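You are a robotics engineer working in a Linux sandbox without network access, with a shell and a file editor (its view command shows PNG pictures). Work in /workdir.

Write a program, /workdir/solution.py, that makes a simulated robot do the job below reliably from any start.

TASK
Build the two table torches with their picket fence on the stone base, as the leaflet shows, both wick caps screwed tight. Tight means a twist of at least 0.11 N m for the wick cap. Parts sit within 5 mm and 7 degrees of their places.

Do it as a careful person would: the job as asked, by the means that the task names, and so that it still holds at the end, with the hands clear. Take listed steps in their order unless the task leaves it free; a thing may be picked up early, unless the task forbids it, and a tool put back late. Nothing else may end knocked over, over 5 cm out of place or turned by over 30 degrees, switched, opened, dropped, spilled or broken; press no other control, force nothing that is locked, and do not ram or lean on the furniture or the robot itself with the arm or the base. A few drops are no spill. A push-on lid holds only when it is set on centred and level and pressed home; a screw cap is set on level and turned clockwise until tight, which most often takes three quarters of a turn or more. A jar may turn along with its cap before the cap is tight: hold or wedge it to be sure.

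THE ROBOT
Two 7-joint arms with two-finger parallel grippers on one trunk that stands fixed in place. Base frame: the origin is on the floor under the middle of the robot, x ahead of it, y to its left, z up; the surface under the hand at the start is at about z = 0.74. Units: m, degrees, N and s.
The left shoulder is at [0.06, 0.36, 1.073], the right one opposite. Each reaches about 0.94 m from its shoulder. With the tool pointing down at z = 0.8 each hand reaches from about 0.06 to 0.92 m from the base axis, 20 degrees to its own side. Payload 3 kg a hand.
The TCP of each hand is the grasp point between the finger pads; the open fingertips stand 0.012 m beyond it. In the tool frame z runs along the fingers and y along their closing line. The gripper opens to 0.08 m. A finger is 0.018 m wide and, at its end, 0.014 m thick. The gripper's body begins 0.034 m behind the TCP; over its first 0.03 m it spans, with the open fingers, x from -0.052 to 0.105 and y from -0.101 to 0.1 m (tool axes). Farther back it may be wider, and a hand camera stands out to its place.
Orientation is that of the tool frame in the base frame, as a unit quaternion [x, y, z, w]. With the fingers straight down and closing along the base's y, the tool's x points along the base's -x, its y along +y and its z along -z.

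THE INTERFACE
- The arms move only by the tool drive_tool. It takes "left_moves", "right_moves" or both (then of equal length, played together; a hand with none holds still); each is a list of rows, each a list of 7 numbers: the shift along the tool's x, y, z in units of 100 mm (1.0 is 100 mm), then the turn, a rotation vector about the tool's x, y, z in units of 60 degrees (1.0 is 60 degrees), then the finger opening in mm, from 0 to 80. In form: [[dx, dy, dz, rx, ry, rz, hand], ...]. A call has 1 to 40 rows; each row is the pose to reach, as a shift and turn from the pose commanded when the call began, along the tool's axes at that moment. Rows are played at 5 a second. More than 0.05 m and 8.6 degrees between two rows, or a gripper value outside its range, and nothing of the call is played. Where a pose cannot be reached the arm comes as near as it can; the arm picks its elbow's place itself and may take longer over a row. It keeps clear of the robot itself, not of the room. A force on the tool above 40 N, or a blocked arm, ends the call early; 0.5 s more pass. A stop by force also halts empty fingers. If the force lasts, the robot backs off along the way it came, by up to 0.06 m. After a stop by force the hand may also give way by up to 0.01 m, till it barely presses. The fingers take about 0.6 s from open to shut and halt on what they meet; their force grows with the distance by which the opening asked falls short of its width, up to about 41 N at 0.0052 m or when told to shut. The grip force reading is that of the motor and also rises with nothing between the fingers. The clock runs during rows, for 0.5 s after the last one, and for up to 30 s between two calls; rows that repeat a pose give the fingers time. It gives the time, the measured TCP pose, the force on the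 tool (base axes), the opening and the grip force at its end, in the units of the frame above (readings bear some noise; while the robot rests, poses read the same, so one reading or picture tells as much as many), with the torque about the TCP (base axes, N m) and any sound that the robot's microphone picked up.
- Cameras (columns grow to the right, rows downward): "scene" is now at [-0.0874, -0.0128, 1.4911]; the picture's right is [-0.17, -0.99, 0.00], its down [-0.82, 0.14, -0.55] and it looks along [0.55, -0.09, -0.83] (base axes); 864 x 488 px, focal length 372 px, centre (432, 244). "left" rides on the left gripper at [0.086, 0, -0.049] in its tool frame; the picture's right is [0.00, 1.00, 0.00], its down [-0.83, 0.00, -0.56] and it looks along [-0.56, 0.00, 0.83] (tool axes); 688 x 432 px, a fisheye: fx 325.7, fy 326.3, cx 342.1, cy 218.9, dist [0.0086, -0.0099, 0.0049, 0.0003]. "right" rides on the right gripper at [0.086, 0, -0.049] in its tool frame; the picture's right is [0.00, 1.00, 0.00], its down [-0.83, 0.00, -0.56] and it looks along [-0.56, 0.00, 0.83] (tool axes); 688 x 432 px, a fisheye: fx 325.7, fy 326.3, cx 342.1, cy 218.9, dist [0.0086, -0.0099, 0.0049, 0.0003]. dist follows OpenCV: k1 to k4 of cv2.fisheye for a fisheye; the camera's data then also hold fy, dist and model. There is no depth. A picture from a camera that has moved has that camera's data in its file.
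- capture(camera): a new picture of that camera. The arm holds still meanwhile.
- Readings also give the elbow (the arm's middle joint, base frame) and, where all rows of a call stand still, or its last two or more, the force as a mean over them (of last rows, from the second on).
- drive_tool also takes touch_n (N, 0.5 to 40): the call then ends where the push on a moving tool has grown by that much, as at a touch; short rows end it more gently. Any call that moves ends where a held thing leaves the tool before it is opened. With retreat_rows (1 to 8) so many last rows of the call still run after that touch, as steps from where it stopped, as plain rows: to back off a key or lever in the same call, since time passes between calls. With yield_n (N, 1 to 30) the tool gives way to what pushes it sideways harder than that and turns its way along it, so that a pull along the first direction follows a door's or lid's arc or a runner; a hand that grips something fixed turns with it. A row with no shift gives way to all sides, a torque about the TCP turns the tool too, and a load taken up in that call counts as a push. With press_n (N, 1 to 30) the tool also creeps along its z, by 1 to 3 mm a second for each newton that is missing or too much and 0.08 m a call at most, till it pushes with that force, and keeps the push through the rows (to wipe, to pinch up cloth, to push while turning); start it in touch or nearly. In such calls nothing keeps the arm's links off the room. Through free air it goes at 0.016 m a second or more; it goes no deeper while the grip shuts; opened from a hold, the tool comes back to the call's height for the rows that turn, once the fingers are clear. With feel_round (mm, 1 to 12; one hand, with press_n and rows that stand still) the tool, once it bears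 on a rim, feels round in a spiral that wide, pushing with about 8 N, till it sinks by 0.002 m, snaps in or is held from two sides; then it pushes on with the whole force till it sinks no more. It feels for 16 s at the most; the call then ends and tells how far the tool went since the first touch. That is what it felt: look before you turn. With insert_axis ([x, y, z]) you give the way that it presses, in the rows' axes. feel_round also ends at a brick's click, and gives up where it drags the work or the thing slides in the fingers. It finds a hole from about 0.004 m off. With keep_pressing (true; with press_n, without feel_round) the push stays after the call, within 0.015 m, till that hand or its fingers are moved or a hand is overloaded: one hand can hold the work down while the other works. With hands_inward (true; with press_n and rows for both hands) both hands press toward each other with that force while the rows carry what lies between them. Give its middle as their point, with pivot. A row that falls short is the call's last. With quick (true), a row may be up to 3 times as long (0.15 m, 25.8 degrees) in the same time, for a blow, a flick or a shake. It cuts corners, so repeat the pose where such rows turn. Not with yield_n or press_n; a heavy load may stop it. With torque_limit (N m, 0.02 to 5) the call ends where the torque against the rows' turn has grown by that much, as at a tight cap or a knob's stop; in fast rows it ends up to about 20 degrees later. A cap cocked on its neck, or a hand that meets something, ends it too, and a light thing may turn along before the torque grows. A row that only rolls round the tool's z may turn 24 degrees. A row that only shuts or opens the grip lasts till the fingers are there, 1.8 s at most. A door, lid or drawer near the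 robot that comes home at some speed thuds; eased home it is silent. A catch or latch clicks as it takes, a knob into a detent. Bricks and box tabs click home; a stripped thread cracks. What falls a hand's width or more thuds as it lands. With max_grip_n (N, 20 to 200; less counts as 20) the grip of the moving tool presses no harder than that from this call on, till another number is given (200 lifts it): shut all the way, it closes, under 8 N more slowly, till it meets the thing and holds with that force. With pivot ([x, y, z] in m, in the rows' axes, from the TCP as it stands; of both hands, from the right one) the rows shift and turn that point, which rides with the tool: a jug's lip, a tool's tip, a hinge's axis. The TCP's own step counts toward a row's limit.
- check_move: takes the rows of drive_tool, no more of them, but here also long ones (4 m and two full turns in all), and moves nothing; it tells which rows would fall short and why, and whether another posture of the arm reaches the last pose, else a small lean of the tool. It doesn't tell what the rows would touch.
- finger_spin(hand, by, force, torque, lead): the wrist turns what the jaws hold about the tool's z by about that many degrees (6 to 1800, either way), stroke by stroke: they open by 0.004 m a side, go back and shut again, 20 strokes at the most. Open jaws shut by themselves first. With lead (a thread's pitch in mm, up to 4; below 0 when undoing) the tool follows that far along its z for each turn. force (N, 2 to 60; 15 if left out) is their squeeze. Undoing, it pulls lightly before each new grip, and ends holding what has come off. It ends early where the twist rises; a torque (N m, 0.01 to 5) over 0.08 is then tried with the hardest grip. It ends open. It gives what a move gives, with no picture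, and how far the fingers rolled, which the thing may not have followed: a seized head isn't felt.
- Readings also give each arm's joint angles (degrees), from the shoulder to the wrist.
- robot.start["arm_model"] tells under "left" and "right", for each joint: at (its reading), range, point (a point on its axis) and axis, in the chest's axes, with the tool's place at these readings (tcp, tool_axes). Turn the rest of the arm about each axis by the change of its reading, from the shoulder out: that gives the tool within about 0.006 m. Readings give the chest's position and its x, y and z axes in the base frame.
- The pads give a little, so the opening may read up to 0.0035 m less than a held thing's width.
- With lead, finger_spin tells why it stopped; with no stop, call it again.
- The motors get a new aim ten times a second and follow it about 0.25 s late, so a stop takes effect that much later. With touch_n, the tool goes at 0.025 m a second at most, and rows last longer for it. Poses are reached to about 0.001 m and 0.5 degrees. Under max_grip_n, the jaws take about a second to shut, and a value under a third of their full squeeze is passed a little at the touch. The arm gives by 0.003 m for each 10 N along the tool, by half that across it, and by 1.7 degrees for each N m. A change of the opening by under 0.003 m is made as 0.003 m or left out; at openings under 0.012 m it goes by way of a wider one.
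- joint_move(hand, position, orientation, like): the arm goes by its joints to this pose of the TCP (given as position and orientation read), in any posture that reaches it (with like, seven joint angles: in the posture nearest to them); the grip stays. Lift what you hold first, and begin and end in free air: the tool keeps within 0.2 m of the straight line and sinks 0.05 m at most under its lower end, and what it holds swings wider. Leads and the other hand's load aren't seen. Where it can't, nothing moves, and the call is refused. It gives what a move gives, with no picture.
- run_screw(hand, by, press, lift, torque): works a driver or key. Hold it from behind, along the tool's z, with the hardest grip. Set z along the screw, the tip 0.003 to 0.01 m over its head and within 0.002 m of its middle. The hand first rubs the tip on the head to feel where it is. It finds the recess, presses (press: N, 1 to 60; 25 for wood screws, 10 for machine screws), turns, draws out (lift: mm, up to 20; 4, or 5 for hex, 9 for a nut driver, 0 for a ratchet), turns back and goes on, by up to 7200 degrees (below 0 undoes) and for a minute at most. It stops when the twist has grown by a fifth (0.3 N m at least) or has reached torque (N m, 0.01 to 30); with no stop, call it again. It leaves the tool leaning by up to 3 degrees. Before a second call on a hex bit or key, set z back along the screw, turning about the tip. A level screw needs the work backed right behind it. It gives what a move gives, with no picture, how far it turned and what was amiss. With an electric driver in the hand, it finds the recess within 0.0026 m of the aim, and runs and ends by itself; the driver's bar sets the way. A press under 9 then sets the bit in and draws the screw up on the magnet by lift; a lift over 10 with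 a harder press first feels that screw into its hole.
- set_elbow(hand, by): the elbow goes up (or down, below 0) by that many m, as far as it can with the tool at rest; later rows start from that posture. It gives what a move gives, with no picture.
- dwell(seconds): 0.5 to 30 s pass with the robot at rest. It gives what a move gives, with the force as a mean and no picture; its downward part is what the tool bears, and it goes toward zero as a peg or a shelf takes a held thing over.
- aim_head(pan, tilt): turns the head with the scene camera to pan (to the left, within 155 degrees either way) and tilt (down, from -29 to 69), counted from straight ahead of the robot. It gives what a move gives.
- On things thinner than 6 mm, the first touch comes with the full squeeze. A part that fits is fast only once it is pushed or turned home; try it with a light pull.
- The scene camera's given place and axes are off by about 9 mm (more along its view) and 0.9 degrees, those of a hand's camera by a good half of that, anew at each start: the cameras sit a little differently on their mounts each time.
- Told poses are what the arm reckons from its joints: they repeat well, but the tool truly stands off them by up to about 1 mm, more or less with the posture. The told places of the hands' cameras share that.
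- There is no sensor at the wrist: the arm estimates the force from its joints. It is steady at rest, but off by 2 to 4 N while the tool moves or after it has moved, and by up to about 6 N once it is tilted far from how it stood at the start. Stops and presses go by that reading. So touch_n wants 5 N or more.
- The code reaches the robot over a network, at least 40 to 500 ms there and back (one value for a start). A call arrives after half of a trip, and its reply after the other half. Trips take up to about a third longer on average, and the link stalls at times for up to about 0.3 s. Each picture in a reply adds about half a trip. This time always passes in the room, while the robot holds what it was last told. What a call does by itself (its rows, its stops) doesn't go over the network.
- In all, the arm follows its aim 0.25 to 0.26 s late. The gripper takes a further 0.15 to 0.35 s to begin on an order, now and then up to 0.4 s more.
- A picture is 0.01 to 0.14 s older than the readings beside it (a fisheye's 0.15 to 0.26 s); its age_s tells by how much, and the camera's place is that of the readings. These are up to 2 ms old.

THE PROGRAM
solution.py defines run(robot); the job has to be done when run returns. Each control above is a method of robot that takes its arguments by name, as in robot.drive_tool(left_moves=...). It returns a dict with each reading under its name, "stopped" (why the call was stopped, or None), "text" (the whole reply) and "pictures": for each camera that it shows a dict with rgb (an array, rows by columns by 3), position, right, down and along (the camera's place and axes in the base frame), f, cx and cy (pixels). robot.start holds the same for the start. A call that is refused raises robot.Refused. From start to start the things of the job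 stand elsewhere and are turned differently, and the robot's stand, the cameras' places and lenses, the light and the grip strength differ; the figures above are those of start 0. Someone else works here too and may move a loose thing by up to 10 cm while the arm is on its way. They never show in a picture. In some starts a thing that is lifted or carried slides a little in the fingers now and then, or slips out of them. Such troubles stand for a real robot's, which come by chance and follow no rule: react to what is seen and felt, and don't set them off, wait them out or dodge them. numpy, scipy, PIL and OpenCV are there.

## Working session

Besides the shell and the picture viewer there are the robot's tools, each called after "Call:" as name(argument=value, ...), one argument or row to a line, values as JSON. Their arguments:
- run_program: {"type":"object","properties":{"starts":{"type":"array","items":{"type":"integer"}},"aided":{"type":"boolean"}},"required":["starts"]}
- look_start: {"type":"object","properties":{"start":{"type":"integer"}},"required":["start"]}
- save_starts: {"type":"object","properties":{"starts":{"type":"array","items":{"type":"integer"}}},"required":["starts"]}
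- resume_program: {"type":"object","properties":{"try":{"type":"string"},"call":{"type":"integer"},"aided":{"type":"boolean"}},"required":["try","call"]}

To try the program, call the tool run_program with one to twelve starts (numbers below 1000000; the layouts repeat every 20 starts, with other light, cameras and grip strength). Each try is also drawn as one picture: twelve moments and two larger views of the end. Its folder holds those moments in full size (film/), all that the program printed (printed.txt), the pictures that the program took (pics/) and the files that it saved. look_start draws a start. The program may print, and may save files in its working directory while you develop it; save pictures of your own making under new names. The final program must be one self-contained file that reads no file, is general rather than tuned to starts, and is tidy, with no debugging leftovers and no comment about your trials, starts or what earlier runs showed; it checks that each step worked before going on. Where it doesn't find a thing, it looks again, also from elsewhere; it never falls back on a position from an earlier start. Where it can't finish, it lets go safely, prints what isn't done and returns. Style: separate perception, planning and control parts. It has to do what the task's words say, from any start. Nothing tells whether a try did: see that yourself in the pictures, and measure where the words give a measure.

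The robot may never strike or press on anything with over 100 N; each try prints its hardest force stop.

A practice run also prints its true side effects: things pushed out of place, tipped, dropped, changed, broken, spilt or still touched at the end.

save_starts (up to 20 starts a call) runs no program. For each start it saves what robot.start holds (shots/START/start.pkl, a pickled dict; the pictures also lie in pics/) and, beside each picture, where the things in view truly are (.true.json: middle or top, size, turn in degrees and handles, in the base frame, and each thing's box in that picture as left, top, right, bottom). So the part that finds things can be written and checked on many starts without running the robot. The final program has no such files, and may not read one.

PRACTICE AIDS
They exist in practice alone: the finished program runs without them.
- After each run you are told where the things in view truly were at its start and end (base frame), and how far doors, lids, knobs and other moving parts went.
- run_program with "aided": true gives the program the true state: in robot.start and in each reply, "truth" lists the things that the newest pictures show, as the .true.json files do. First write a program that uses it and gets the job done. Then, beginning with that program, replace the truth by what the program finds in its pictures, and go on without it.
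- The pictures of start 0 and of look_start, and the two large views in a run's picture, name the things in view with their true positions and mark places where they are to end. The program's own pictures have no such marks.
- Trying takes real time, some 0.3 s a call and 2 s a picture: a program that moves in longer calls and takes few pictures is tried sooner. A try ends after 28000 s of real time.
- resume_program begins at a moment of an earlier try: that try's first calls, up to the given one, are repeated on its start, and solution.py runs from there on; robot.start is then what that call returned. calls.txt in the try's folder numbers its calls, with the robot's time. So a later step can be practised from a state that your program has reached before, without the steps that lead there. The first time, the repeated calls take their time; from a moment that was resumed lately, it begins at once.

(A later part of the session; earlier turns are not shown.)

Call:
run_program(
  starts=[400,402,405,406,408,409,411,414,416,417],
  aided=true,
)

```text
start 400: the program ran to its end; ended at 1232 s after 492 calls; force stops 0; side effects: none; picture: runs/025_start400/film.png
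truly, at the start (base frame, m): small picket fence middle [0.316, 0.067, 0.779], turned -76.0 degrees; bamboo cane middle [0.398, 0.288, 0.816], turned -88.0 degrees; torch basket middle [0.321, 0.275, 0.784], turned -9.0 degrees; torch canister middle [0.552, -0.244, 0.773], turned -41.0 degrees; bamboo cane middle [0.401, 0.224, 0.816], turned -88.0 degrees; torch basket middle [0.541, 0.221, 0.784], turned 168.0 degrees; torch canister middle [0.376, -0.29, 0.773], turned 103.0 degrees; wick cap middle [0.359, -0.41, 0.756], turned 6.0 degrees; wick cap middle [0.492, -0.394, 0.756], turned 177.0 degrees; leaflet middle [0.729, -0.26, 0.873], turned -87.0 degrees; cane holder middle [0.399, 0.256, 0.755], turned -88.0 degrees; pink rugby ball middle [0.6, 0.36, 0.796], turned -87.0 degrees; torch base stone middle [0.45, -0.02, 0.758], turned -90.0 degrees
truly, at the end (base frame, m): small picket fence middle [0.448, -0.021, 0.815], turned -90.0 degrees; bamboo cane middle [0.45, -0.09, 0.818], turned -87.0 degrees; torch basket middle [0.403, 0.175, 0.784], turned -1.0 degrees; torch canister middle [0.552, -0.244, 0.773], turned -41.0 degrees; bamboo cane middle [0.451, 0.05, 0.818], turned -29.0 degrees; torch basket middle [0.451, 0.05, 0.91], turned 123.0 degrees; torch canister middle [0.376, -0.29, 0.773], turned 103.0 degrees; wick cap middle [0.359, -0.41, 0.756], turned 6.0 degrees; wick cap middle [0.492, -0.394, 0.756], turned 177.0 degrees; pink rugby ball middle [0.6, 0.36, 0.796], turned -87.0 degrees; cane holder middle [0.399, 0.256, 0.755], turned -88.0 degrees; leaflet middle [0.729, -0.26, 0.873], turned -87.0 degrees
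Trying to fit the left cane: the cane is no longer where it was.
Trying to fit the left basket: the held thing left the tool.
Trying to fit the right basket: no basket is to be seen.
Trying to fit the right basket: no basket is to be seen.
Trying to fit the right basket: no basket is to be seen.
Trying to fit the right basket: no basket is to be seen.
Trying to fit the right basket: no basket is to be seen.
Trying to fit the right basket: no basket is to be seen.
Trying to fit the right basket: no basket is to be seen.
Trying to fit the right basket: no basket is to be seen.
Not done: fit the right basket, fit the left canister, fit the right canister, fit the left cap, tighten the left cap, fit the right cap, tighten the right cap.

start 402: the program ran to its end; ended at 1895 s after 727 calls; force stops 0; side effects: tt wick0 on the floor; picture: runs/025_start402/film.png
truly, at the start (base frame, m): small picket fence middle [0.499, 0.037, 0.779], turned -86.0 degrees; bamboo cane middle [0.576, 0.343, 0.816], turned -75.0 degrees; torch basket middle [0.467, 0.247, 0.784], turned -113.0 degrees; torch canister middle [0.54, -0.204, 0.773], turned -143.0 degrees; bamboo cane middle [0.592, 0.281, 0.816], turned -75.0 degrees; torch basket middle [0.498, 0.47, 0.784], turned 70.0 degrees; torch canister middle [0.534, -0.311, 0.773], turned -3.0 degrees; wick cap middle [0.696, -0.211, 0.756], turned 167.0 degrees; wick cap middle [0.614, -0.194, 0.756], turned -146.0 degrees; cane holder middle [0.584, 0.312, 0.755], turned -75.0 degrees; pink rugby ball middle [0.75, 0.41, 0.796], turned -87.0 degrees; torch base stone middle [0.6, 0.03, 0.758], turned -90.0 degrees; leaflet middle [0.911, -0.264, 0.873], turned -104.0 degrees
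truly, at the end (base frame, m): small picket fence middle [0.598, 0.03, 0.815], turned -90.0 degrees; bamboo cane middle [0.6, -0.04, 0.818], turned -122.0 degrees; torch basket middle [0.601, -0.04, 0.91], turned -113.0 degrees; torch canister middle [0.6, 0.1, 0.944], turned -51.0 degrees; bamboo cane middle [0.6, 0.1, 0.818], turned -34.0 degrees; torch basket middle [0.601, 0.1, 0.91], turned 71.0 degrees; torch canister middle [0.602, -0.039, 0.944], turned -136.0 degrees; wick cap middle [0.6, 0.1, 0.983], turned 155.0 degrees; cane holder middle [0.584, 0.312, 0.755], turned -75.0 degrees; pink rugby ball middle [0.75, 0.41, 0.796], turned -87.0 degrees; leaflet middle [0.911, -0.264, 0.873], turned -104.0 degrees
Trying to fit the right cane: the held thing left the tool.
Trying to fit the picket fence: the fence is no longer where it was.
Trying to fit the left canister: the held thing left the tool.
Trying to fit the right canister: stopped in row 9 (right hand): the held thing left the tool; the commanded pose is now the measured one.
Trying to fit the left cap: the held thing left the tool.
Trying to fit the right cap: no cap is to be seen.
Trying to fit the right cap: no cap is to be seen.
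Trying to fit the right cap: no cap is to be seen.
Trying to fit the right cap: no cap is to be seen.
Trying to fit the right cap: no cap is to be seen.
Trying to fit the right cap: no cap is to be seen.
Trying to fit the right cap: no cap is to be seen.
Trying to fit the right cap: no cap is to be seen.
Not done: fit the right cap, tighten the right cap.

start 405: the program ran to its end; ended at 938 s after 353 calls; force stops 0; side effects: none; picture: runs/025_start405/film.png
truly, at the start (base frame, m): small picket fence middle [0.317, -0.017, 0.779], turned -84.0 degrees; bamboo cane middle [0.57, 0.193, 0.816], turned -76.0 degrees; torch basket middle [0.469, 0.385, 0.784], turned 37.0 degrees; torch canister middle [0.449, -0.251, 0.773], turned -29.0 degrees; bamboo cane middle [0.586, 0.131, 0.816], turned -76.0 degrees; torch basket middle [0.398, 0.228, 0.784], turned -69.0 degrees; torch canister middle [0.521, -0.294, 0.773], turned -91.0 degrees; wick cap middle [0.545, -0.16, 0.756], turned 35.0 degrees; wick cap middle [0.385, -0.326, 0.756], turned -141.0 degrees; leaflet middle [0.74, -0.314, 0.873], turned -85.0 degrees; cane holder middle [0.578, 0.162, 0.755], turned -76.0 degrees; torch base stone middle [0.45, -0.02, 0.758], turned -90.0 degrees; pink rugby ball middle [0.6, 0.36, 0.796], turned -87.0 degrees
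truly, at the end (base frame, m): small picket fence middle [0.317, -0.017, 0.779], turned -84.0 degrees; bamboo cane middle [0.57, 0.193, 0.816], turned -76.0 degrees; torch basket middle [0.469, 0.385, 0.784], turned 37.0 degrees; torch canister middle [0.449, -0.251, 0.773], turned -29.0 degrees; bamboo cane middle [0.525, 0.05, 0.777], turned -73.0 degrees; torch basket middle [0.398, 0.228, 0.784], turned -69.0 degrees; torch canister middle [0.521, -0.294, 0.773], turned -91.0 degrees; wick cap middle [0.545, -0.16, 0.756], turned 35.0 degrees; wick cap middle [0.385, -0.326, 0.756], turned -141.0 degrees; pink rugby ball middle [0.6, 0.36, 0.796], turned -87.0 degrees; leaflet middle [0.74, -0.314, 0.873], turned -85.0 degrees; cane holder middle [0.578, 0.162, 0.755], turned -76.0 degrees
Trying to fit the left cane: the held thing left the tool.
Trying to fit the left cane: there is no clear way for the cane.
Trying to fit the left cane: there is no clear way for the cane.
Trying to fit the left cane: there is no clear way for the cane.
Trying to fit the left cane: there is no clear way for the cane.
Trying to fit the left cane: there is no clear way for the cane.
Trying to fit the left cane: there is no clear way for the cane.
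Trying to fit the left cane: there is no clear way for the cane.
Not done: fit the left cane, fit the right cane, fit the picket fence, fit the left basket, fit the right basket, fit the left canister, fit the right canister, fit the left cap, tighten the left cap, fit the right cap, tighten the right cap.

start 406: the program ran to its end; ended at 1575 s after 613 calls; force stops 0; side effects: none; picture: runs/025_start406/film.png
truly, at the start (base frame, m): small picket fence middle [0.48, -0.018, 0.779], turned -84.0 degrees; bamboo cane middle [0.603, 0.275, 0.816], turned -82.0 degrees; torch basket middle [0.468, 0.227, 0.784], turned 69.0 degrees; torch canister middle [0.549, -0.22, 0.773], turned 161.0 degrees; bamboo cane middle [0.611, 0.212, 0.816], turned -82.0 degrees; torch basket middle [0.552, 0.419, 0.784], turned -70.0 degrees; torch canister middle [0.444, -0.253, 0.773], turned -42.0 degrees; wick cap middle [0.628, -0.235, 0.756], turned 158.0 degrees; wick cap middle [0.512, -0.309, 0.756], turned 49.0 degrees; cane holder middle [0.607, 0.244, 0.755], turned -82.0 degrees; leaflet middle [0.838, -0.267, 0.873], turned -79.0 degrees; torch base stone middle [0.6, 0.03, 0.758], turned -90.0 degrees; pink rugby ball middle [0.75, 0.41, 0.796], turned -87.0 degrees
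truly, at the end (base frame, m): small picket fence middle [0.598, 0.03, 0.815], turned -90.0 degrees; bamboo cane middle [0.601, -0.04, 0.818], turned -79.0 degrees; torch basket middle [0.601, -0.04, 0.91], turned -149.0 degrees; torch canister middle [0.6, 0.1, 0.944], turned 160.0 degrees; bamboo cane middle [0.6, 0.1, 0.818], turned -42.0 degrees; torch basket middle [0.6, 0.101, 0.91], turned -71.0 degrees; torch canister middle [0.601, -0.038, 0.944], turned -44.0 degrees; wick cap middle [0.601, -0.038, 0.983], turned 81.0 degrees; wick cap middle [0.6, 0.1, 0.983], turned 2.0 degrees; pink rugby ball middle [0.75, 0.41, 0.796], turned -87.0 degrees; cane holder middle [0.607, 0.244, 0.755], turned -82.0 degrees; leaflet middle [0.838, -0.267, 0.873], turned -79.0 degrees
Trying to fit the left cane: the held thing left the tool.
Trying to fit the right basket: the held thing left the tool.
Trying to fit the right basket: stopped in row 9 (left hand): the held thing left the tool; the commanded pose is now the measured one.
Trying to fit the right basket: stopped in row 4 (left hand): the held thing left the tool; the commanded pose is now the measured one.
Trying to fit the right basket: stopped in row 5 (left hand): the held thing left the tool; the commanded pose is now the measured one.
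Trying to fit the left cap: the held thing left the tool.
Trying to fit the left cap: stopped in row 9 (right hand): the held thing left the tool; the commanded pose is now the measured one.
Trying to fit the right cap: the cap is no longer where it was.
Both torches are built and their caps are tight.

start 408: the program ran to its end; ended at 1353 s after 527 calls; force stops 0; side effects: none; picture: runs/025_start408/film.png
truly, at the start (base frame, m): small picket fence middle [0.409, -0.089, 0.779], turned -97.0 degrees; bamboo cane middle [0.441, 0.238, 0.816], turned -106.0 degrees; torch basket middle [0.531, 0.289, 0.784], turned 57.0 degrees; torch canister middle [0.376, -0.273, 0.773], turned -90.0 degrees; bamboo cane middle [0.423, 0.176, 0.816], turned -106.0 degrees; torch basket middle [0.533, 0.435, 0.784], turned 36.0 degrees; torch canister middle [0.585, -0.232, 0.773], turned 48.0 degrees; wick cap middle [0.463, -0.233, 0.756], turned 180.0 degrees; wick cap middle [0.503, -0.289, 0.756], turned 65.0 degrees; cane holder middle [0.432, 0.207, 0.755], turned -106.0 degrees; leaflet middle [0.803, -0.182, 0.873], turned -98.0 degrees; torch base stone middle [0.55, 0.03, 0.758], turned -90.0 degrees; pink rugby ball middle [0.7, 0.41, 0.796], turned -87.0 degrees
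truly, at the end (base frame, m): small picket fence middle [0.547, 0.03, 0.815], turned -90.0 degrees; bamboo cane middle [0.55, 0.099, 0.818], turned -169.0 degrees; torch basket middle [0.55, -0.04, 0.91], turned 56.0 degrees; torch canister middle [0.547, -0.442, 0.76], turned -164.0 degrees; bamboo cane middle [0.55, -0.04, 0.818], turned -100.0 degrees; torch basket middle [0.55, 0.1, 0.91], turned 22.0 degrees; torch canister middle [0.551, -0.039, 0.944], turned 57.0 degrees; wick cap middle [0.435, -0.205, 0.752], turned 178.0 degrees; wick cap middle [0.537, -0.396, 0.759], turned 10.0 degrees; pink rugby ball middle [0.7, 0.41, 0.796], turned -87.0 degrees; leaflet middle [0.803, -0.182, 0.873], turned -98.0 degrees; cane holder middle [0.432, 0.207, 0.755], turned -106.0 degrees
Trying to fit the left canister: stopped in row 17 (right hand): the held thing left the tool; the commanded pose is now the measured one.
Trying to fit the left cap: the held thing left the tool.
Trying to fit the left cap: stopped in row 15 (right hand): the held thing left the tool; the commanded pose is now the measured one.
Trying to fit the left cap: the seat for the cap is not seen clearly.
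Trying to fit the left cap: the cap is not seen in the fingers.
Trying to fit the left cap: the seat for the cap is not seen clearly.
Trying to fit the left cap: the seat for the cap is not seen clearly.
Trying to fit the left cap: the cap is not seen in the fingers.
Trying to fit the left cap: the seat for the cap is not seen clearly.
Not done: fit the left cap, tighten the left cap, fit the right cap, tighten the right cap.

start 409: the program ran to its end; ended at 1128 s after 413 calls; force stops 0; side effects: tt cane1 on the floor; picture: runs/025_start409/film.png
truly, at the start (base frame, m): small picket fence middle [0.361, -0.092, 0.779], turned -115.0 degrees; bamboo cane middle [0.491, 0.288, 0.816], turned -52.0 degrees; torch basket middle [0.397, 0.351, 0.784], turned 173.0 degrees; torch canister middle [0.473, -0.374, 0.773], turned -8.0 degrees; bamboo cane middle [0.53, 0.237, 0.816], turned -52.0 degrees; torch basket middle [0.516, 0.394, 0.784], turned -42.0 degrees; torch canister middle [0.601, -0.158, 0.773], turned 38.0 degrees; wick cap middle [0.619, 0.053, 0.756], turned -124.0 degrees; wick cap middle [0.461, -0.264, 0.756], turned -57.0 degrees; leaflet middle [0.781, -0.202, 0.873], turned -90.0 degrees; cane holder middle [0.51, 0.263, 0.755], turned -52.0 degrees; pink rugby ball middle [0.65, 0.41, 0.796], turned -87.0 degrees; torch base stone middle [0.5, 0.03, 0.758], turned -90.0 degrees
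truly, at the end (base frame, m): small picket fence middle [0.361, -0.092, 0.779], turned -115.0 degrees; bamboo cane middle [0.5, 0.1, 0.818], turned -52.0 degrees; torch basket middle [0.397, 0.351, 0.784], turned 173.0 degrees; torch canister middle [0.473, -0.374, 0.773], turned -8.0 degrees; bamboo cane middle [0.012, 0.259, 0.01], turned -167.0 degrees; torch basket middle [0.516, 0.394, 0.784], turned -42.0 degrees; torch canister middle [0.601, -0.158, 0.773], turned 38.0 degrees; wick cap middle [0.564, -0.263, 0.756], turned -94.0 degrees; wick cap middle [0.461, -0.264, 0.756], turned -57.0 degrees; pink rugby ball middle [0.65, 0.41, 0.796], turned -87.0 degrees; cane holder middle [0.51, 0.263, 0.755], turned -52.0 degrees; leaflet middle [0.781, -0.202, 0.873], turned -90.0 degrees
Trying to fit the left cane: the held thing left the tool.
Trying to fit the right cane: no cane is to be seen.
Trying to fit the right cane: no cane is to be seen.
Trying to fit the right cane: no cane is to be seen.
Trying to fit the right cane: no cane is to be seen.
Trying to fit the right cane: no cane is to be seen.
Trying to fit the right cane: no cane is to be seen.
Trying to fit the right cane: no cane is to be seen.
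Trying to fit the right cane: no cane is to be seen.
Not done: fit the right cane, fit the picket fence, fit the left basket, fit the right basket, fit the left canister, fit the right canister, fit the left cap, tighten the left cap, fit the right cap, tighten the right cap.

start 411: the program ran to its end; ended at 1340 s after 492 calls; force stops 0; side effects: none; picture: runs/025_start411/film.png
truly, at the start (base frame, m): small picket fence middle [0.417, -0.028, 0.779], turned -88.0 degrees; bamboo cane middle [0.657, 0.146, 0.816], turned -75.0 degrees; torch basket middle [0.401, 0.199, 0.784], turned -95.0 degrees; torch canister middle [0.488, -0.251, 0.773], turned -94.0 degrees; bamboo cane middle [0.674, 0.085, 0.816], turned -75.0 degrees; torch basket middle [0.517, 0.312, 0.784], turned 50.0 degrees; torch canister middle [0.558, -0.283, 0.773], turned -138.0 degrees; wick cap middle [0.588, -0.196, 0.756], turned -179.0 degrees; wick cap middle [0.426, -0.168, 0.756], turned 64.0 degrees; leaflet middle [0.823, -0.203, 0.873], turned -89.0 degrees; cane holder middle [0.666, 0.116, 0.755], turned -75.0 degrees; torch base stone middle [0.55, -0.02, 0.758], turned -90.0 degrees; pink rugby ball middle [0.7, 0.36, 0.796], turned -87.0 degrees
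truly, at the end (base frame, m): small picket fence middle [0.547, -0.021, 0.815], turned -90.0 degrees; bamboo cane middle [0.55, -0.09, 0.818], turned -101.0 degrees; torch basket middle [0.55, -0.09, 0.91], turned -95.0 degrees; torch canister middle [0.551, -0.09, 0.944], turned -94.0 degrees; bamboo cane middle [0.55, 0.05, 0.818], turned 169.0 degrees; torch basket middle [0.55, 0.05, 0.91], turned 50.0 degrees; torch canister middle [0.55, 0.051, 0.944], turned -138.0 degrees; wick cap middle [0.549, 0.051, 0.983], turned 92.0 degrees; wick cap middle [0.723, 0.075, 0.752], turned 178.0 degrees; pink rugby ball middle [0.7, 0.36, 0.796], turned -87.0 degrees; leaflet middle [0.823, -0.203, 0.873], turned -89.0 degrees; cane holder middle [0.666, 0.116, 0.755], turned -75.0 degrees
Trying to fit the left cane: the held thing left the tool.
Trying to fit the right cane: the held thing left the tool.
Trying to fit the left cap: the held thing left the tool.
Trying to fit the right cap: there is no clear way for the cap.
Trying to fit the right cap: there is no clear way for the cap.
Trying to fit the right cap: there is no clear way for the cap.
Trying to fit the right cap: there is no clear way for the cap.
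Trying to fit the right cap: there is no clear way for the cap.
Trying to fit the right cap: there is no clear way for the cap.
Trying to fit the right cap: there is no clear way for the cap.
Trying to fit the right cap: there is no clear way for the cap.
Not done: fit the right cap, tighten the right cap.

start 414: the program ran to its end; ended at 969 s after 425 calls; force stops 0; side effects: none; picture: runs/025_start414/film.png
truly, at the start (base frame, m): small picket fence middle [0.482, -0.091, 0.779], turned -82.0 degrees; bamboo cane middle [0.641, 0.263, 0.816], turned -58.0 degrees; torch basket middle [0.603, 0.395, 0.784], turned 157.0 degrees; torch canister middle [0.615, -0.298, 0.773], turned -16.0 degrees; bamboo cane middle [0.675, 0.209, 0.816], turned -58.0 degrees; torch basket middle [0.503, 0.374, 0.784], turned 18.0 degrees; torch canister middle [0.606, -0.222, 0.773], turned 52.0 degrees; wick cap middle [0.506, -0.262, 0.756], turned -66.0 degrees; wick cap middle [0.448, -0.301, 0.756], turned 68.0 degrees; cane holder middle [0.658, 0.236, 0.755], turned -58.0 degrees; pink rugby ball middle [0.75, 0.41, 0.796], turned -87.0 degrees; torch base stone middle [0.6, 0.03, 0.758], turned -90.0 degrees
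truly, at the end (base frame, m): small picket fence middle [0.598, 0.031, 0.815], turned -90.0 degrees; bamboo cane middle [0.6, -0.04, 0.818], turned -57.0 degrees; torch basket middle [0.6, -0.04, 0.91], turned 156.0 degrees; torch canister middle [0.601, -0.04, 0.944], turned -77.0 degrees; bamboo cane middle [0.601, 0.1, 0.818], turned -34.0 degrees; torch basket middle [0.601, 0.1, 0.91], turned 18.0 degrees; torch canister middle [0.6, 0.099, 0.944], turned 97.0 degrees; wick cap middle [0.601, -0.04, 0.983], turned -34.0 degrees; wick cap middle [0.6, 0.099, 0.983], turned 53.0 degrees; pink rugby ball middle [0.75, 0.41, 0.796], turned -87.0 degrees; cane holder middle [0.658, 0.236, 0.755], turned -58.0 degrees; leaflet middle [0.904, -0.251, 0.873], turned -99.0 degrees
Trying to fit the left cane: the held thing left the tool.
Trying to fit the left basket: the held thing left the tool.
Trying to fit the left cap: the held thing left the tool.
Trying to fit the right cap: the held thing left the tool.
Both torches are built and their caps are tight.

start 416: the program ran to its end; ended at 1330 s after 454 calls; force stops 0; side effects: none; picture: runs/025_start416/film.png
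truly, at the start (base frame, m): small picket fence middle [0.476, -0.005, 0.779], turned -96.0 degrees; bamboo cane middle [0.617, 0.33, 0.816], turned -96.0 degrees; torch basket middle [0.522, 0.303, 0.784], turned 71.0 degrees; torch canister middle [0.601, -0.178, 0.773], turned -14.0 degrees; bamboo cane middle [0.611, 0.266, 0.816], turned -96.0 degrees; torch basket middle [0.45, 0.197, 0.784], turned -171.0 degrees; torch canister middle [0.479, -0.373, 0.773], turned -39.0 degrees; wick cap middle [0.452, -0.252, 0.756], turned -137.0 degrees; wick cap middle [0.628, -0.288, 0.756], turned -146.0 degrees; cane holder middle [0.614, 0.298, 0.755], turned -96.0 degrees; torch base stone middle [0.6, 0.03, 0.758], turned -90.0 degrees; pink rugby ball middle [0.75, 0.41, 0.796], turned -87.0 degrees; leaflet middle [0.913, -0.233, 0.873], turned -76.0 degrees
truly, at the end (base frame, m): small picket fence middle [0.595, 0.031, 0.815], turned -90.0 degrees; bamboo cane middle [0.6, -0.039, 0.818], turned -102.0 degrees; torch basket middle [0.6, 0.1, 0.91], turned 71.0 degrees; torch canister middle [0.601, -0.178, 0.773], turned -14.0 degrees; bamboo cane middle [0.6, 0.1, 0.818], turned -142.0 degrees; torch basket middle [0.883, -0.077, 0.768], turned 149.0 degrees; torch canister middle [0.479, -0.373, 0.773], turned -39.0 degrees; wick cap middle [0.452, -0.252, 0.756], turned -137.0 degrees; wick cap middle [0.628, -0.288, 0.756], turned -146.0 degrees; cane holder middle [0.614, 0.298, 0.755], turned -96.0 degrees; pink rugby ball middle [0.75, 0.41, 0.796], turned -87.0 degrees; leaflet middle [0.913, -0.233, 0.873], turned -76.0 degrees
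Trying to fit the picket fence: the held thing left the tool.
Trying to fit the right basket: the held thing left the tool.
Trying to fit the right basket: no basket is to be seen.
Trying to fit the right basket: no basket is to be seen.
Trying to fit the right basket: no basket is to be seen.
Trying to fit the right basket: no basket is to be seen.
Trying to fit the right basket: no basket is to be seen.
Trying to fit the right basket: no basket is to be seen.
Trying to fit the right basket: no basket is to be seen.
Not done: fit the right basket, fit the left canister, fit the right canister, fit the left cap, tighten the left cap, fit the right cap, tighten the right cap.

start 417: the program ran to its end; ended at 1864 s after 640 calls; force stops 0; side effects: tt can1 on the floor; picture: runs/025_start417/film.png
truly, at the start (base frame, m): small picket fence middle [0.381, -0.097, 0.779], turned 79.0 degrees; bamboo cane middle [0.485, 0.357, 0.816], turned -89.0 degrees; torch basket middle [0.66, 0.175, 0.784], turned -58.0 degrees; torch canister middle [0.571, -0.279, 0.773], turned -95.0 degrees; bamboo cane middle [0.487, 0.293, 0.816], turned -89.0 degrees; torch basket middle [0.393, 0.315, 0.784], turned 150.0 degrees; torch canister middle [0.437, -0.358, 0.773], turned 116.0 degrees; wick cap middle [0.539, -0.138, 0.756], turned -28.0 degrees; wick cap middle [0.508, -0.257, 0.756], turned 24.0 degrees; leaflet middle [0.738, -0.231, 0.873], turned -84.0 degrees; pink rugby ball middle [0.65, 0.41, 0.796], turned -87.0 degrees; cane holder middle [0.486, 0.325, 0.755], turned -89.0 degrees; torch base stone middle [0.5, 0.03, 0.758], turned -90.0 degrees
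truly, at the end (base frame, m): small picket fence middle [0.497, 0.03, 0.815], turned -90.0 degrees; bamboo cane middle [0.5, -0.04, 0.818], turned -85.0 degrees; torch basket middle [0.5, 0.1, 0.91], turned -74.0 degrees; torch canister middle [0.5, 0.1, 0.944], turned -120.0 degrees; bamboo cane middle [0.5, 0.1, 0.818], turned -29.0 degrees; torch basket middle [0.5, -0.04, 0.91], turned -60.0 degrees; torch canister middle [-0.128, 0.895, 0.021], turned 83.0 degrees; wick cap middle [0.371, 0.136, 0.752], turned -85.0 degrees; wick cap middle [0.508, -0.257, 0.756], turned 24.0 degrees; pink rugby ball middle [0.65, 0.41, 0.796], turned -87.0 degrees; leaflet middle [0.738, -0.231, 0.873], turned -84.0 degrees; cane holder middle [0.486, 0.325, 0.755], turned -89.0 degrees
Trying to fit the left cane: stopped in row 15 (right hand): the held thing left the tool; the commanded pose is now the measured one.
Trying to fit the left basket: the held thing left the tool.
Trying to fit the left canister: the held thing left the tool.
Trying to fit the left canister: the canister is no longer where it was.
Trying to fit the right canister: no canister is to be seen.
Trying to fit the right canister: no canister is to be seen.
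Trying to fit the right canister: no canister is to be seen.
Trying to fit the right canister: no canister is to be seen.
Trying to fit the right canister: no canister is to be seen.
Trying to fit the right canister: no canister is to be seen.
Trying to fit the right canister: no canister is to be seen.
Trying to fit the right canister: no canister is to be seen.
Not done: fit the right canister, fit the left cap, tighten the left cap, fit the right cap, tighten the right cap.
```

```bash
cd /workdir; cat dev/lg.sh dev/lr.sh; dev/lg.sh 025_start400 'PRINT|DROP|# ' 260 | head -50; uniq dev/fake_a.txt | grep -c DONE; uniq dev/fake_a.txt | grep -e '->' | grep -v DONE
```

```text
#!/bin/bash
# lg.sh run [pattern]
grep -E "${2:-PRINT|REFUSED|Traceback|Error|# insert|END|leant}" /workdir/runs/$1/log.txt | sed 's/stopped in row \([0-9]*\) ([a-z]* hand):/stop\1/; s/the force on the tool changed by as much as was asked/touch/; s/  */ /g' | cut -c1-${3:-170}
#!/bin/bash
# lr.sh run from to [keepj] : log lines of calls from..to
awk -v a=$2 -v b=$3 '{n=substr($1,2)+0} n>=a && n<=b' /workdir/runs/$1/log.txt | sed 's/; the commanded.*//; s/stopped in row \([0-9]*\) ([a-z]* hand):/stop\1/; s/the force on the tool changed by as much as was asked/touch/; s/  */ /g; s/ tilt 0//' | { [ -z "$4" ] && sed 's/j=\[[^]]*\]//' || cat; } | uniq | cut -c1-${W:-200}
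[29 39] # find_parts ['cane -5,24', 'fence -13,9', 'basket -13,30', 'basket 9,24', 'canister 10,-22', 'canister -7,-27', 'cap 4,-37', 'cap -9,-39', 'cane lean 9 hd -84 z 0 -5,30'] cpu 32.0
[29 39] # map_room (4017, array([-545., 645.]), None) cpu 1.1
[29 39] # ready ('cane', 'l cane at [-5. 30.] l9 y95 p-12 sk0 o34 -> [ 2. 25.] l0 y30 p-3 z0.855 cost 0.95 via 000') cpu 12.6
[33 78] PRINT Trying to fit the left cane: the cane is no longer where it was.
[59 116] # find_parts ['cane -5,24', 'cane -5,31', 'fence -13,9', 'basket -13,30', 'basket 9,24', 'canister 10,-22', 'canister -7,-27', 'cap 4,-37', 'cap -9,-39'] cpu 5.1
[59 116] # map_room (4029, array([-545., 645.]), None) cpu 1.0
[59 116] # way_to_seat l cane at [-5. 24.] l0 y-60 p0 sk0 o44 -> [0. 7.] l0 y0 p0 z0.870 cost 0.62 via 000 cpu 1.9
[64 134] # lowest_carry 0.940 cpu 0.1
[74 151] # insert ('cane', 'foot-seat 0.0') cpu 0.2
[79 159] # way_to_seat l cane at [-5. 31.] l0 y0 p0 sk0 o44 -> [ 0. -7.] l0 y0 p0 z0.870 cost 0.34 via 000 cpu 1.0
[84 168] # lowest_carry 1.030 cpu 0.2
[94 189] # insert ('cane', 'foot-seat 0.0') cpu 0.2
[98 196] # way_to_seat l fence at [-13. 9.] l0 y-75 p0 sk0 o30 -> [0. 0.] l0 y-89 p0 z0.846 cost 2.60 via 000 cpu 0.2
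[103 207] # lowest_carry 0.976 cpu 0.1
[113 228] # insert ('fence', 'foot-seat 0.7') cpu 0.4
[117 236] # way_to_seat l basket at [-13. 30.] l0 y0 p-24 sk0 o75 -> [0. 7.] l0 y0 p-24 z0.936 cost 1.57 via 000 cpu 6.2
[117 236] # will drop basket 18 30
[122 251] # lowest_carry 0.976 cpu 0.0
[125 259] DROP at [449.7 49.2 975.3]
[125 259] PRINT Trying to fit the left basket: the held thing left the tool.
[151 294] # find_parts ['basket 9,24', 'canister 10,-22', 'canister -7,-27', 'cap 4,-37', 'cap -9,-39'] cpu 28.2
[171 353] # find_parts ['basket 9,24', 'canister 10,-22', 'canister -7,-27', 'cap 4,-37', 'cap -9,-39'] cpu 49.7
[171 353] # map_room (3725, array([-540., 640.]), None) cpu 2.1
[171 353] # way_to_seat l basket at [ 9. 24.] l0 y45 p24 sk0 o75 -> [0. 7.] l0 y0 p24 z0.936 cost 4.54 via 000 cpu 5.1
[176 393] # lowest_carry 1.006 cpu 0.1
[186 411] # insert ('basket', 'foot-seat 0.7') cpu 0.3
[191 418] PRINT Trying to fit the right basket: no basket is to be seen.
[214 449] # find_parts ['canister 10,-22', 'canister -7,-27', 'cap 4,-37', 'cap -9,-39'] cpu 32.0
[234 509] # find_parts ['canister 10,-22', 'canister -7,-27', 'cap 4,-37', 'cap -9,-39'] cpu 48.8
[234 509] # map_room (3695, array([-540., 640.]), None) cpu 2.1
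[234 509] PRINT Trying to fit the right basket: no basket is to be seen.
[257 570] # find_parts ['canister 10,-22', 'canister -7,-27', 'cap 4,-37', 'cap -9,-39'] cpu 30.5
[277 630] # find_parts ['canister 10,-22', 'canister -7,-27', 'cap 4,-37', 'cap -9,-39'] cpu 52.2
[277 630] # map_room (3719, array([-540., 640.]), None) cpu 1.9
[277 630] PRINT Trying to fit the right basket: no basket is to be seen.
[300 691] # find_parts ['canister 10,-22', 'canister -7,-27', 'cap 4,-37', 'cap -9,-39'] cpu 30.6
[320 751] # find_parts ['canister 10,-22', 'canister -7,-27', 'cap 4,-37', 'cap -9,-39'] cpu 50.5
[320 751] # map_room (3794, array([-540., 640.]), None) cpu 2.1
[320 751] PRINT Trying to fit the right basket: no basket is to be seen.
[343 812] # find_parts ['canister 10,-22', 'canister -7,-27', 'cap 4,-37', 'cap -9,-39'] cpu 43.5
[363 872] # find_parts ['canister 10,-22', 'canister -7,-27', 'cap 4,-37', 'cap -9,-39'] cpu 51.6
[363 872] # map_room (3709, array([-540., 640.]), None) cpu 1.9
[363 872] PRINT Trying to fit the right basket: no basket is to be seen.
[386 932] # find_parts ['canister 10,-22', 'canister -7,-27', 'cap 4,-37', 'cap -9,-39'] cpu 31.1
[406 993] # find_parts ['canister 10,-22', 'canister -7,-27', 'cap 4,-37', 'cap -9,-39'] cpu 52.9
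[406 993] # map_room (3703, array([-540., 640.]), None) cpu 2.0
[406 993] PRINT Trying to fit the right basket: no basket is to be seen.
[429 1053] # find_parts ['canister 10,-22', 'canister -7,-27', 'cap 4,-37', 'cap -9,-39'] cpu 28.9
[449 1113] # find_parts ['canister 10,-22', 'canister -7,-27', 'cap 4,-37', 'cap -9,-39'] cpu 69.0
[449 1113] # map_room (3715, array([-540., 640.]), None) cpu 2.1
13
  -> ['fit the right canister'] 333 calls 830s
  -> ['fit the right canister'] 256 calls 375s
  -> ['fit the right cane'] 120 calls 66s
  -> ['fit the left cap'] 253 calls 59s
  -> ['fit the picket fence'] 142 calls 117s
  -> ['fit the left canister'] 430 calls 485s
  -> ['fit the right cap'] 345 calls 132s
  -> ['fit the right cane'] 160 calls 142s
  -> ['fit the right canister'] 320 calls 52s
  -> ['fit the left basket'] 156 calls 27s
  -> ['fit the right canister'] 332 calls 95s
  -> ['fit the left basket'] 183 calls 56s
  -> ['fit the right cane'] 146 calls 40s
  -> ['fit the right canister'] 435 calls 176s
```

```bash
cd /workdir && dev/lg.sh 025_start408 'PRINT|DROP|# ' 260 | tail -50
```

```text
[172 396] # way_to_seat r canister at [-17. -30.] l0 y-120 p0 sk0 o64 -> [0. 7.] l0 y-30 p0 z0.966 cost 1.07 via 100 cpu 6.3
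[177 416] # lowest_carry 1.035 cpu 0.1
[187 439] # insert ('canister', 'foot-seat 0.9') cpu 0.3
[192 449] # way_to_seat r canister at [ 2. -40.] l0 y165 p0 sk0 o64 -> [-0. -7.] l0 y45 p0 z0.966 cost 2.24 via 100 cpu 5.5
[198 470] # lowest_carry 1.055 cpu 0.1
[208 495] # insert ('canister', 'foot-seat 1.2') cpu 0.4
[213 504] # way_to_seat r cap at [-11. -28.] l0 y0 p0 sk0 o54 -> [-0. 7.] l0 y0 p0 z0.992 cost 0.40 via 000 cpu 2.1
[213 504] # will drop cap 3 40
[218 516] # lowest_carry 1.016 cpu 0.0
[220 520] DROP at [ 444.5 -250.1 844.6]
[220 520] PRINT Trying to fit the left cap: the held thing left the tool.
[244 560] # find_parts ['cap -5,-32', 'cap lean 123 hd -95 z 1 -10,-22'] cpu 17.6
[244 560] # map_room (4486, array([-560., 625.]), None) cpu 1.1
[244 560] # ready ('cap', 'r cap at [-10. -22.] l123 y85 p0 sk0 o46 -> [-12. -24.] l123 y85 p0 z0.758 cost 0.78 via 000') cpu 15.1
[249 603] # lowest_carry 0.784 cpu 0.0
[257 622] # way_to_seat r cap at [ -5. -32.] l0 y75 p0 sk0 o54 -> [0. 7.] l0 y15 p0 z0.991 cost 0.72 via 000 cpu 3.1
[262 637] # lowest_carry 1.016 cpu 0.0
[264 643] PRINT Trying to fit the left cap: stop15 the held thing left the tool; the commanded pose is now the measured one.
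[289 685] # find_parts ['cap lean 123 hd -61 z 1 -2,-37', 'cap lean 123 hd -93 z 0 -12,-24'] cpu 16.1
[289 685] # map_room (4696, array([-560., 620.]), None) cpu 1.2
[289 685] # way_to_seat r cap at [ -2. -37.] l123 y103 p-45 sk15 o48 -> [0. 7.] l0 y0 p78 z0.983 cost 2.68 via 000 cpu 3.3
[294 723] # lowest_carry 1.055 cpu 0.0
[309 753] PRINT Trying to fit the left cap: the seat for the cap is not seen clearly.
[339 814] # find_parts ['cap lean 123 hd -93 z 0 -12,-24', 'cap lean 90 hd -72 z 1 -1,-39'] cpu 16.6
[339 814] # map_room (4714, array([-560., 620.]), None) cpu 1.2
[339 814] # way_to_seat r cap at [ -1. -39.] l90 y93 p-45 sk15 o49 -> [0. 7.] l0 y0 p45 z0.984 cost 2.69 via 000 cpu 3.6
[344 853] # lowest_carry 1.024 cpu 0.1
[351 869] PRINT Trying to fit the left cap: the cap is not seen in the fingers.
[381 928] # find_parts ['cap lean 123 hd -93 z 0 -12,-24', 'cap lean 90 hd -74 z 2 -1,-41'] cpu 15.2
[381 928] # map_room (4777, array([-560., 625.]), None) cpu 1.0
[381 928] # way_to_seat r cap at [-12. -24.] l123 y102 p-45 sk15 o49 -> [0. 7.] l0 y0 p78 z0.983 cost 2.92 via 000 cpu 3.4
[386 965] # lowest_carry 1.053 cpu 0.1
[393 982] PRINT Trying to fit the left cap: the seat for the cap is not seen clearly.
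[424 1043] # find_parts ['cap lean 123 hd -92 z 0 -11,-24', 'cap lean 90 hd -75 z 1 -1,-41'] cpu 15.0
[424 1043] # map_room (4169, array([-560., 620.]), None) cpu 1.1
[424 1043] # way_to_seat r cap at [-11. -24.] l123 y103 p-45 sk15 o49 -> [0. 7.] l0 y0 p78 z0.983 cost 2.89 via 000 cpu 3.5
[429 1080] # lowest_carry 1.053 cpu 0.1
[436 1097] PRINT Trying to fit the left cap: the seat for the cap is not seen clearly.
[465 1156] # find_parts ['cap lean 123 hd -92 z 0 -11,-24', 'cap lean 91 hd -75 z 4 -1,-41'] cpu 15.3
[465 1156] # map_room (4418, array([-560., 625.]), None) cpu 1.1
[465 1156] # way_to_seat r cap at [ -1. -41.] l91 y90 p-45 sk15 o49 -> [0. 7.] l0 y0 p46 z0.984 cost 2.86 via 100 cpu 3.9
[470 1195] # lowest_carry 1.024 cpu 0.1
[477 1210] PRINT Trying to fit the left cap: the cap is not seen in the fingers.
[507 1269] # find_parts ['cap lean 123 hd -92 z 0 -11,-24', 'cap lean 92 hd -80 z 4 -1,-43'] cpu 17.2
[507 1269] # map_room (4941, array([-560., 620.]), None) cpu 1.2
[507 1269] # ready ('cap', None) cpu 1.9
[507 1269] # way_to_seat r cap at [-11. -24.] l123 y103 p-45 sk15 o49 -> [0. 7.] l0 y0 p78 z0.983 cost 2.87 via 000 cpu 3.6
[512 1311] # lowest_carry 1.053 cpu 0.1
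[519 1328] PRINT Trying to fit the left cap: the seat for the cap is not seen clearly.
[527 1352] PRINT Not done: fit the left cap, tighten the left cap, fit the right cap, tighten the right cap.
```

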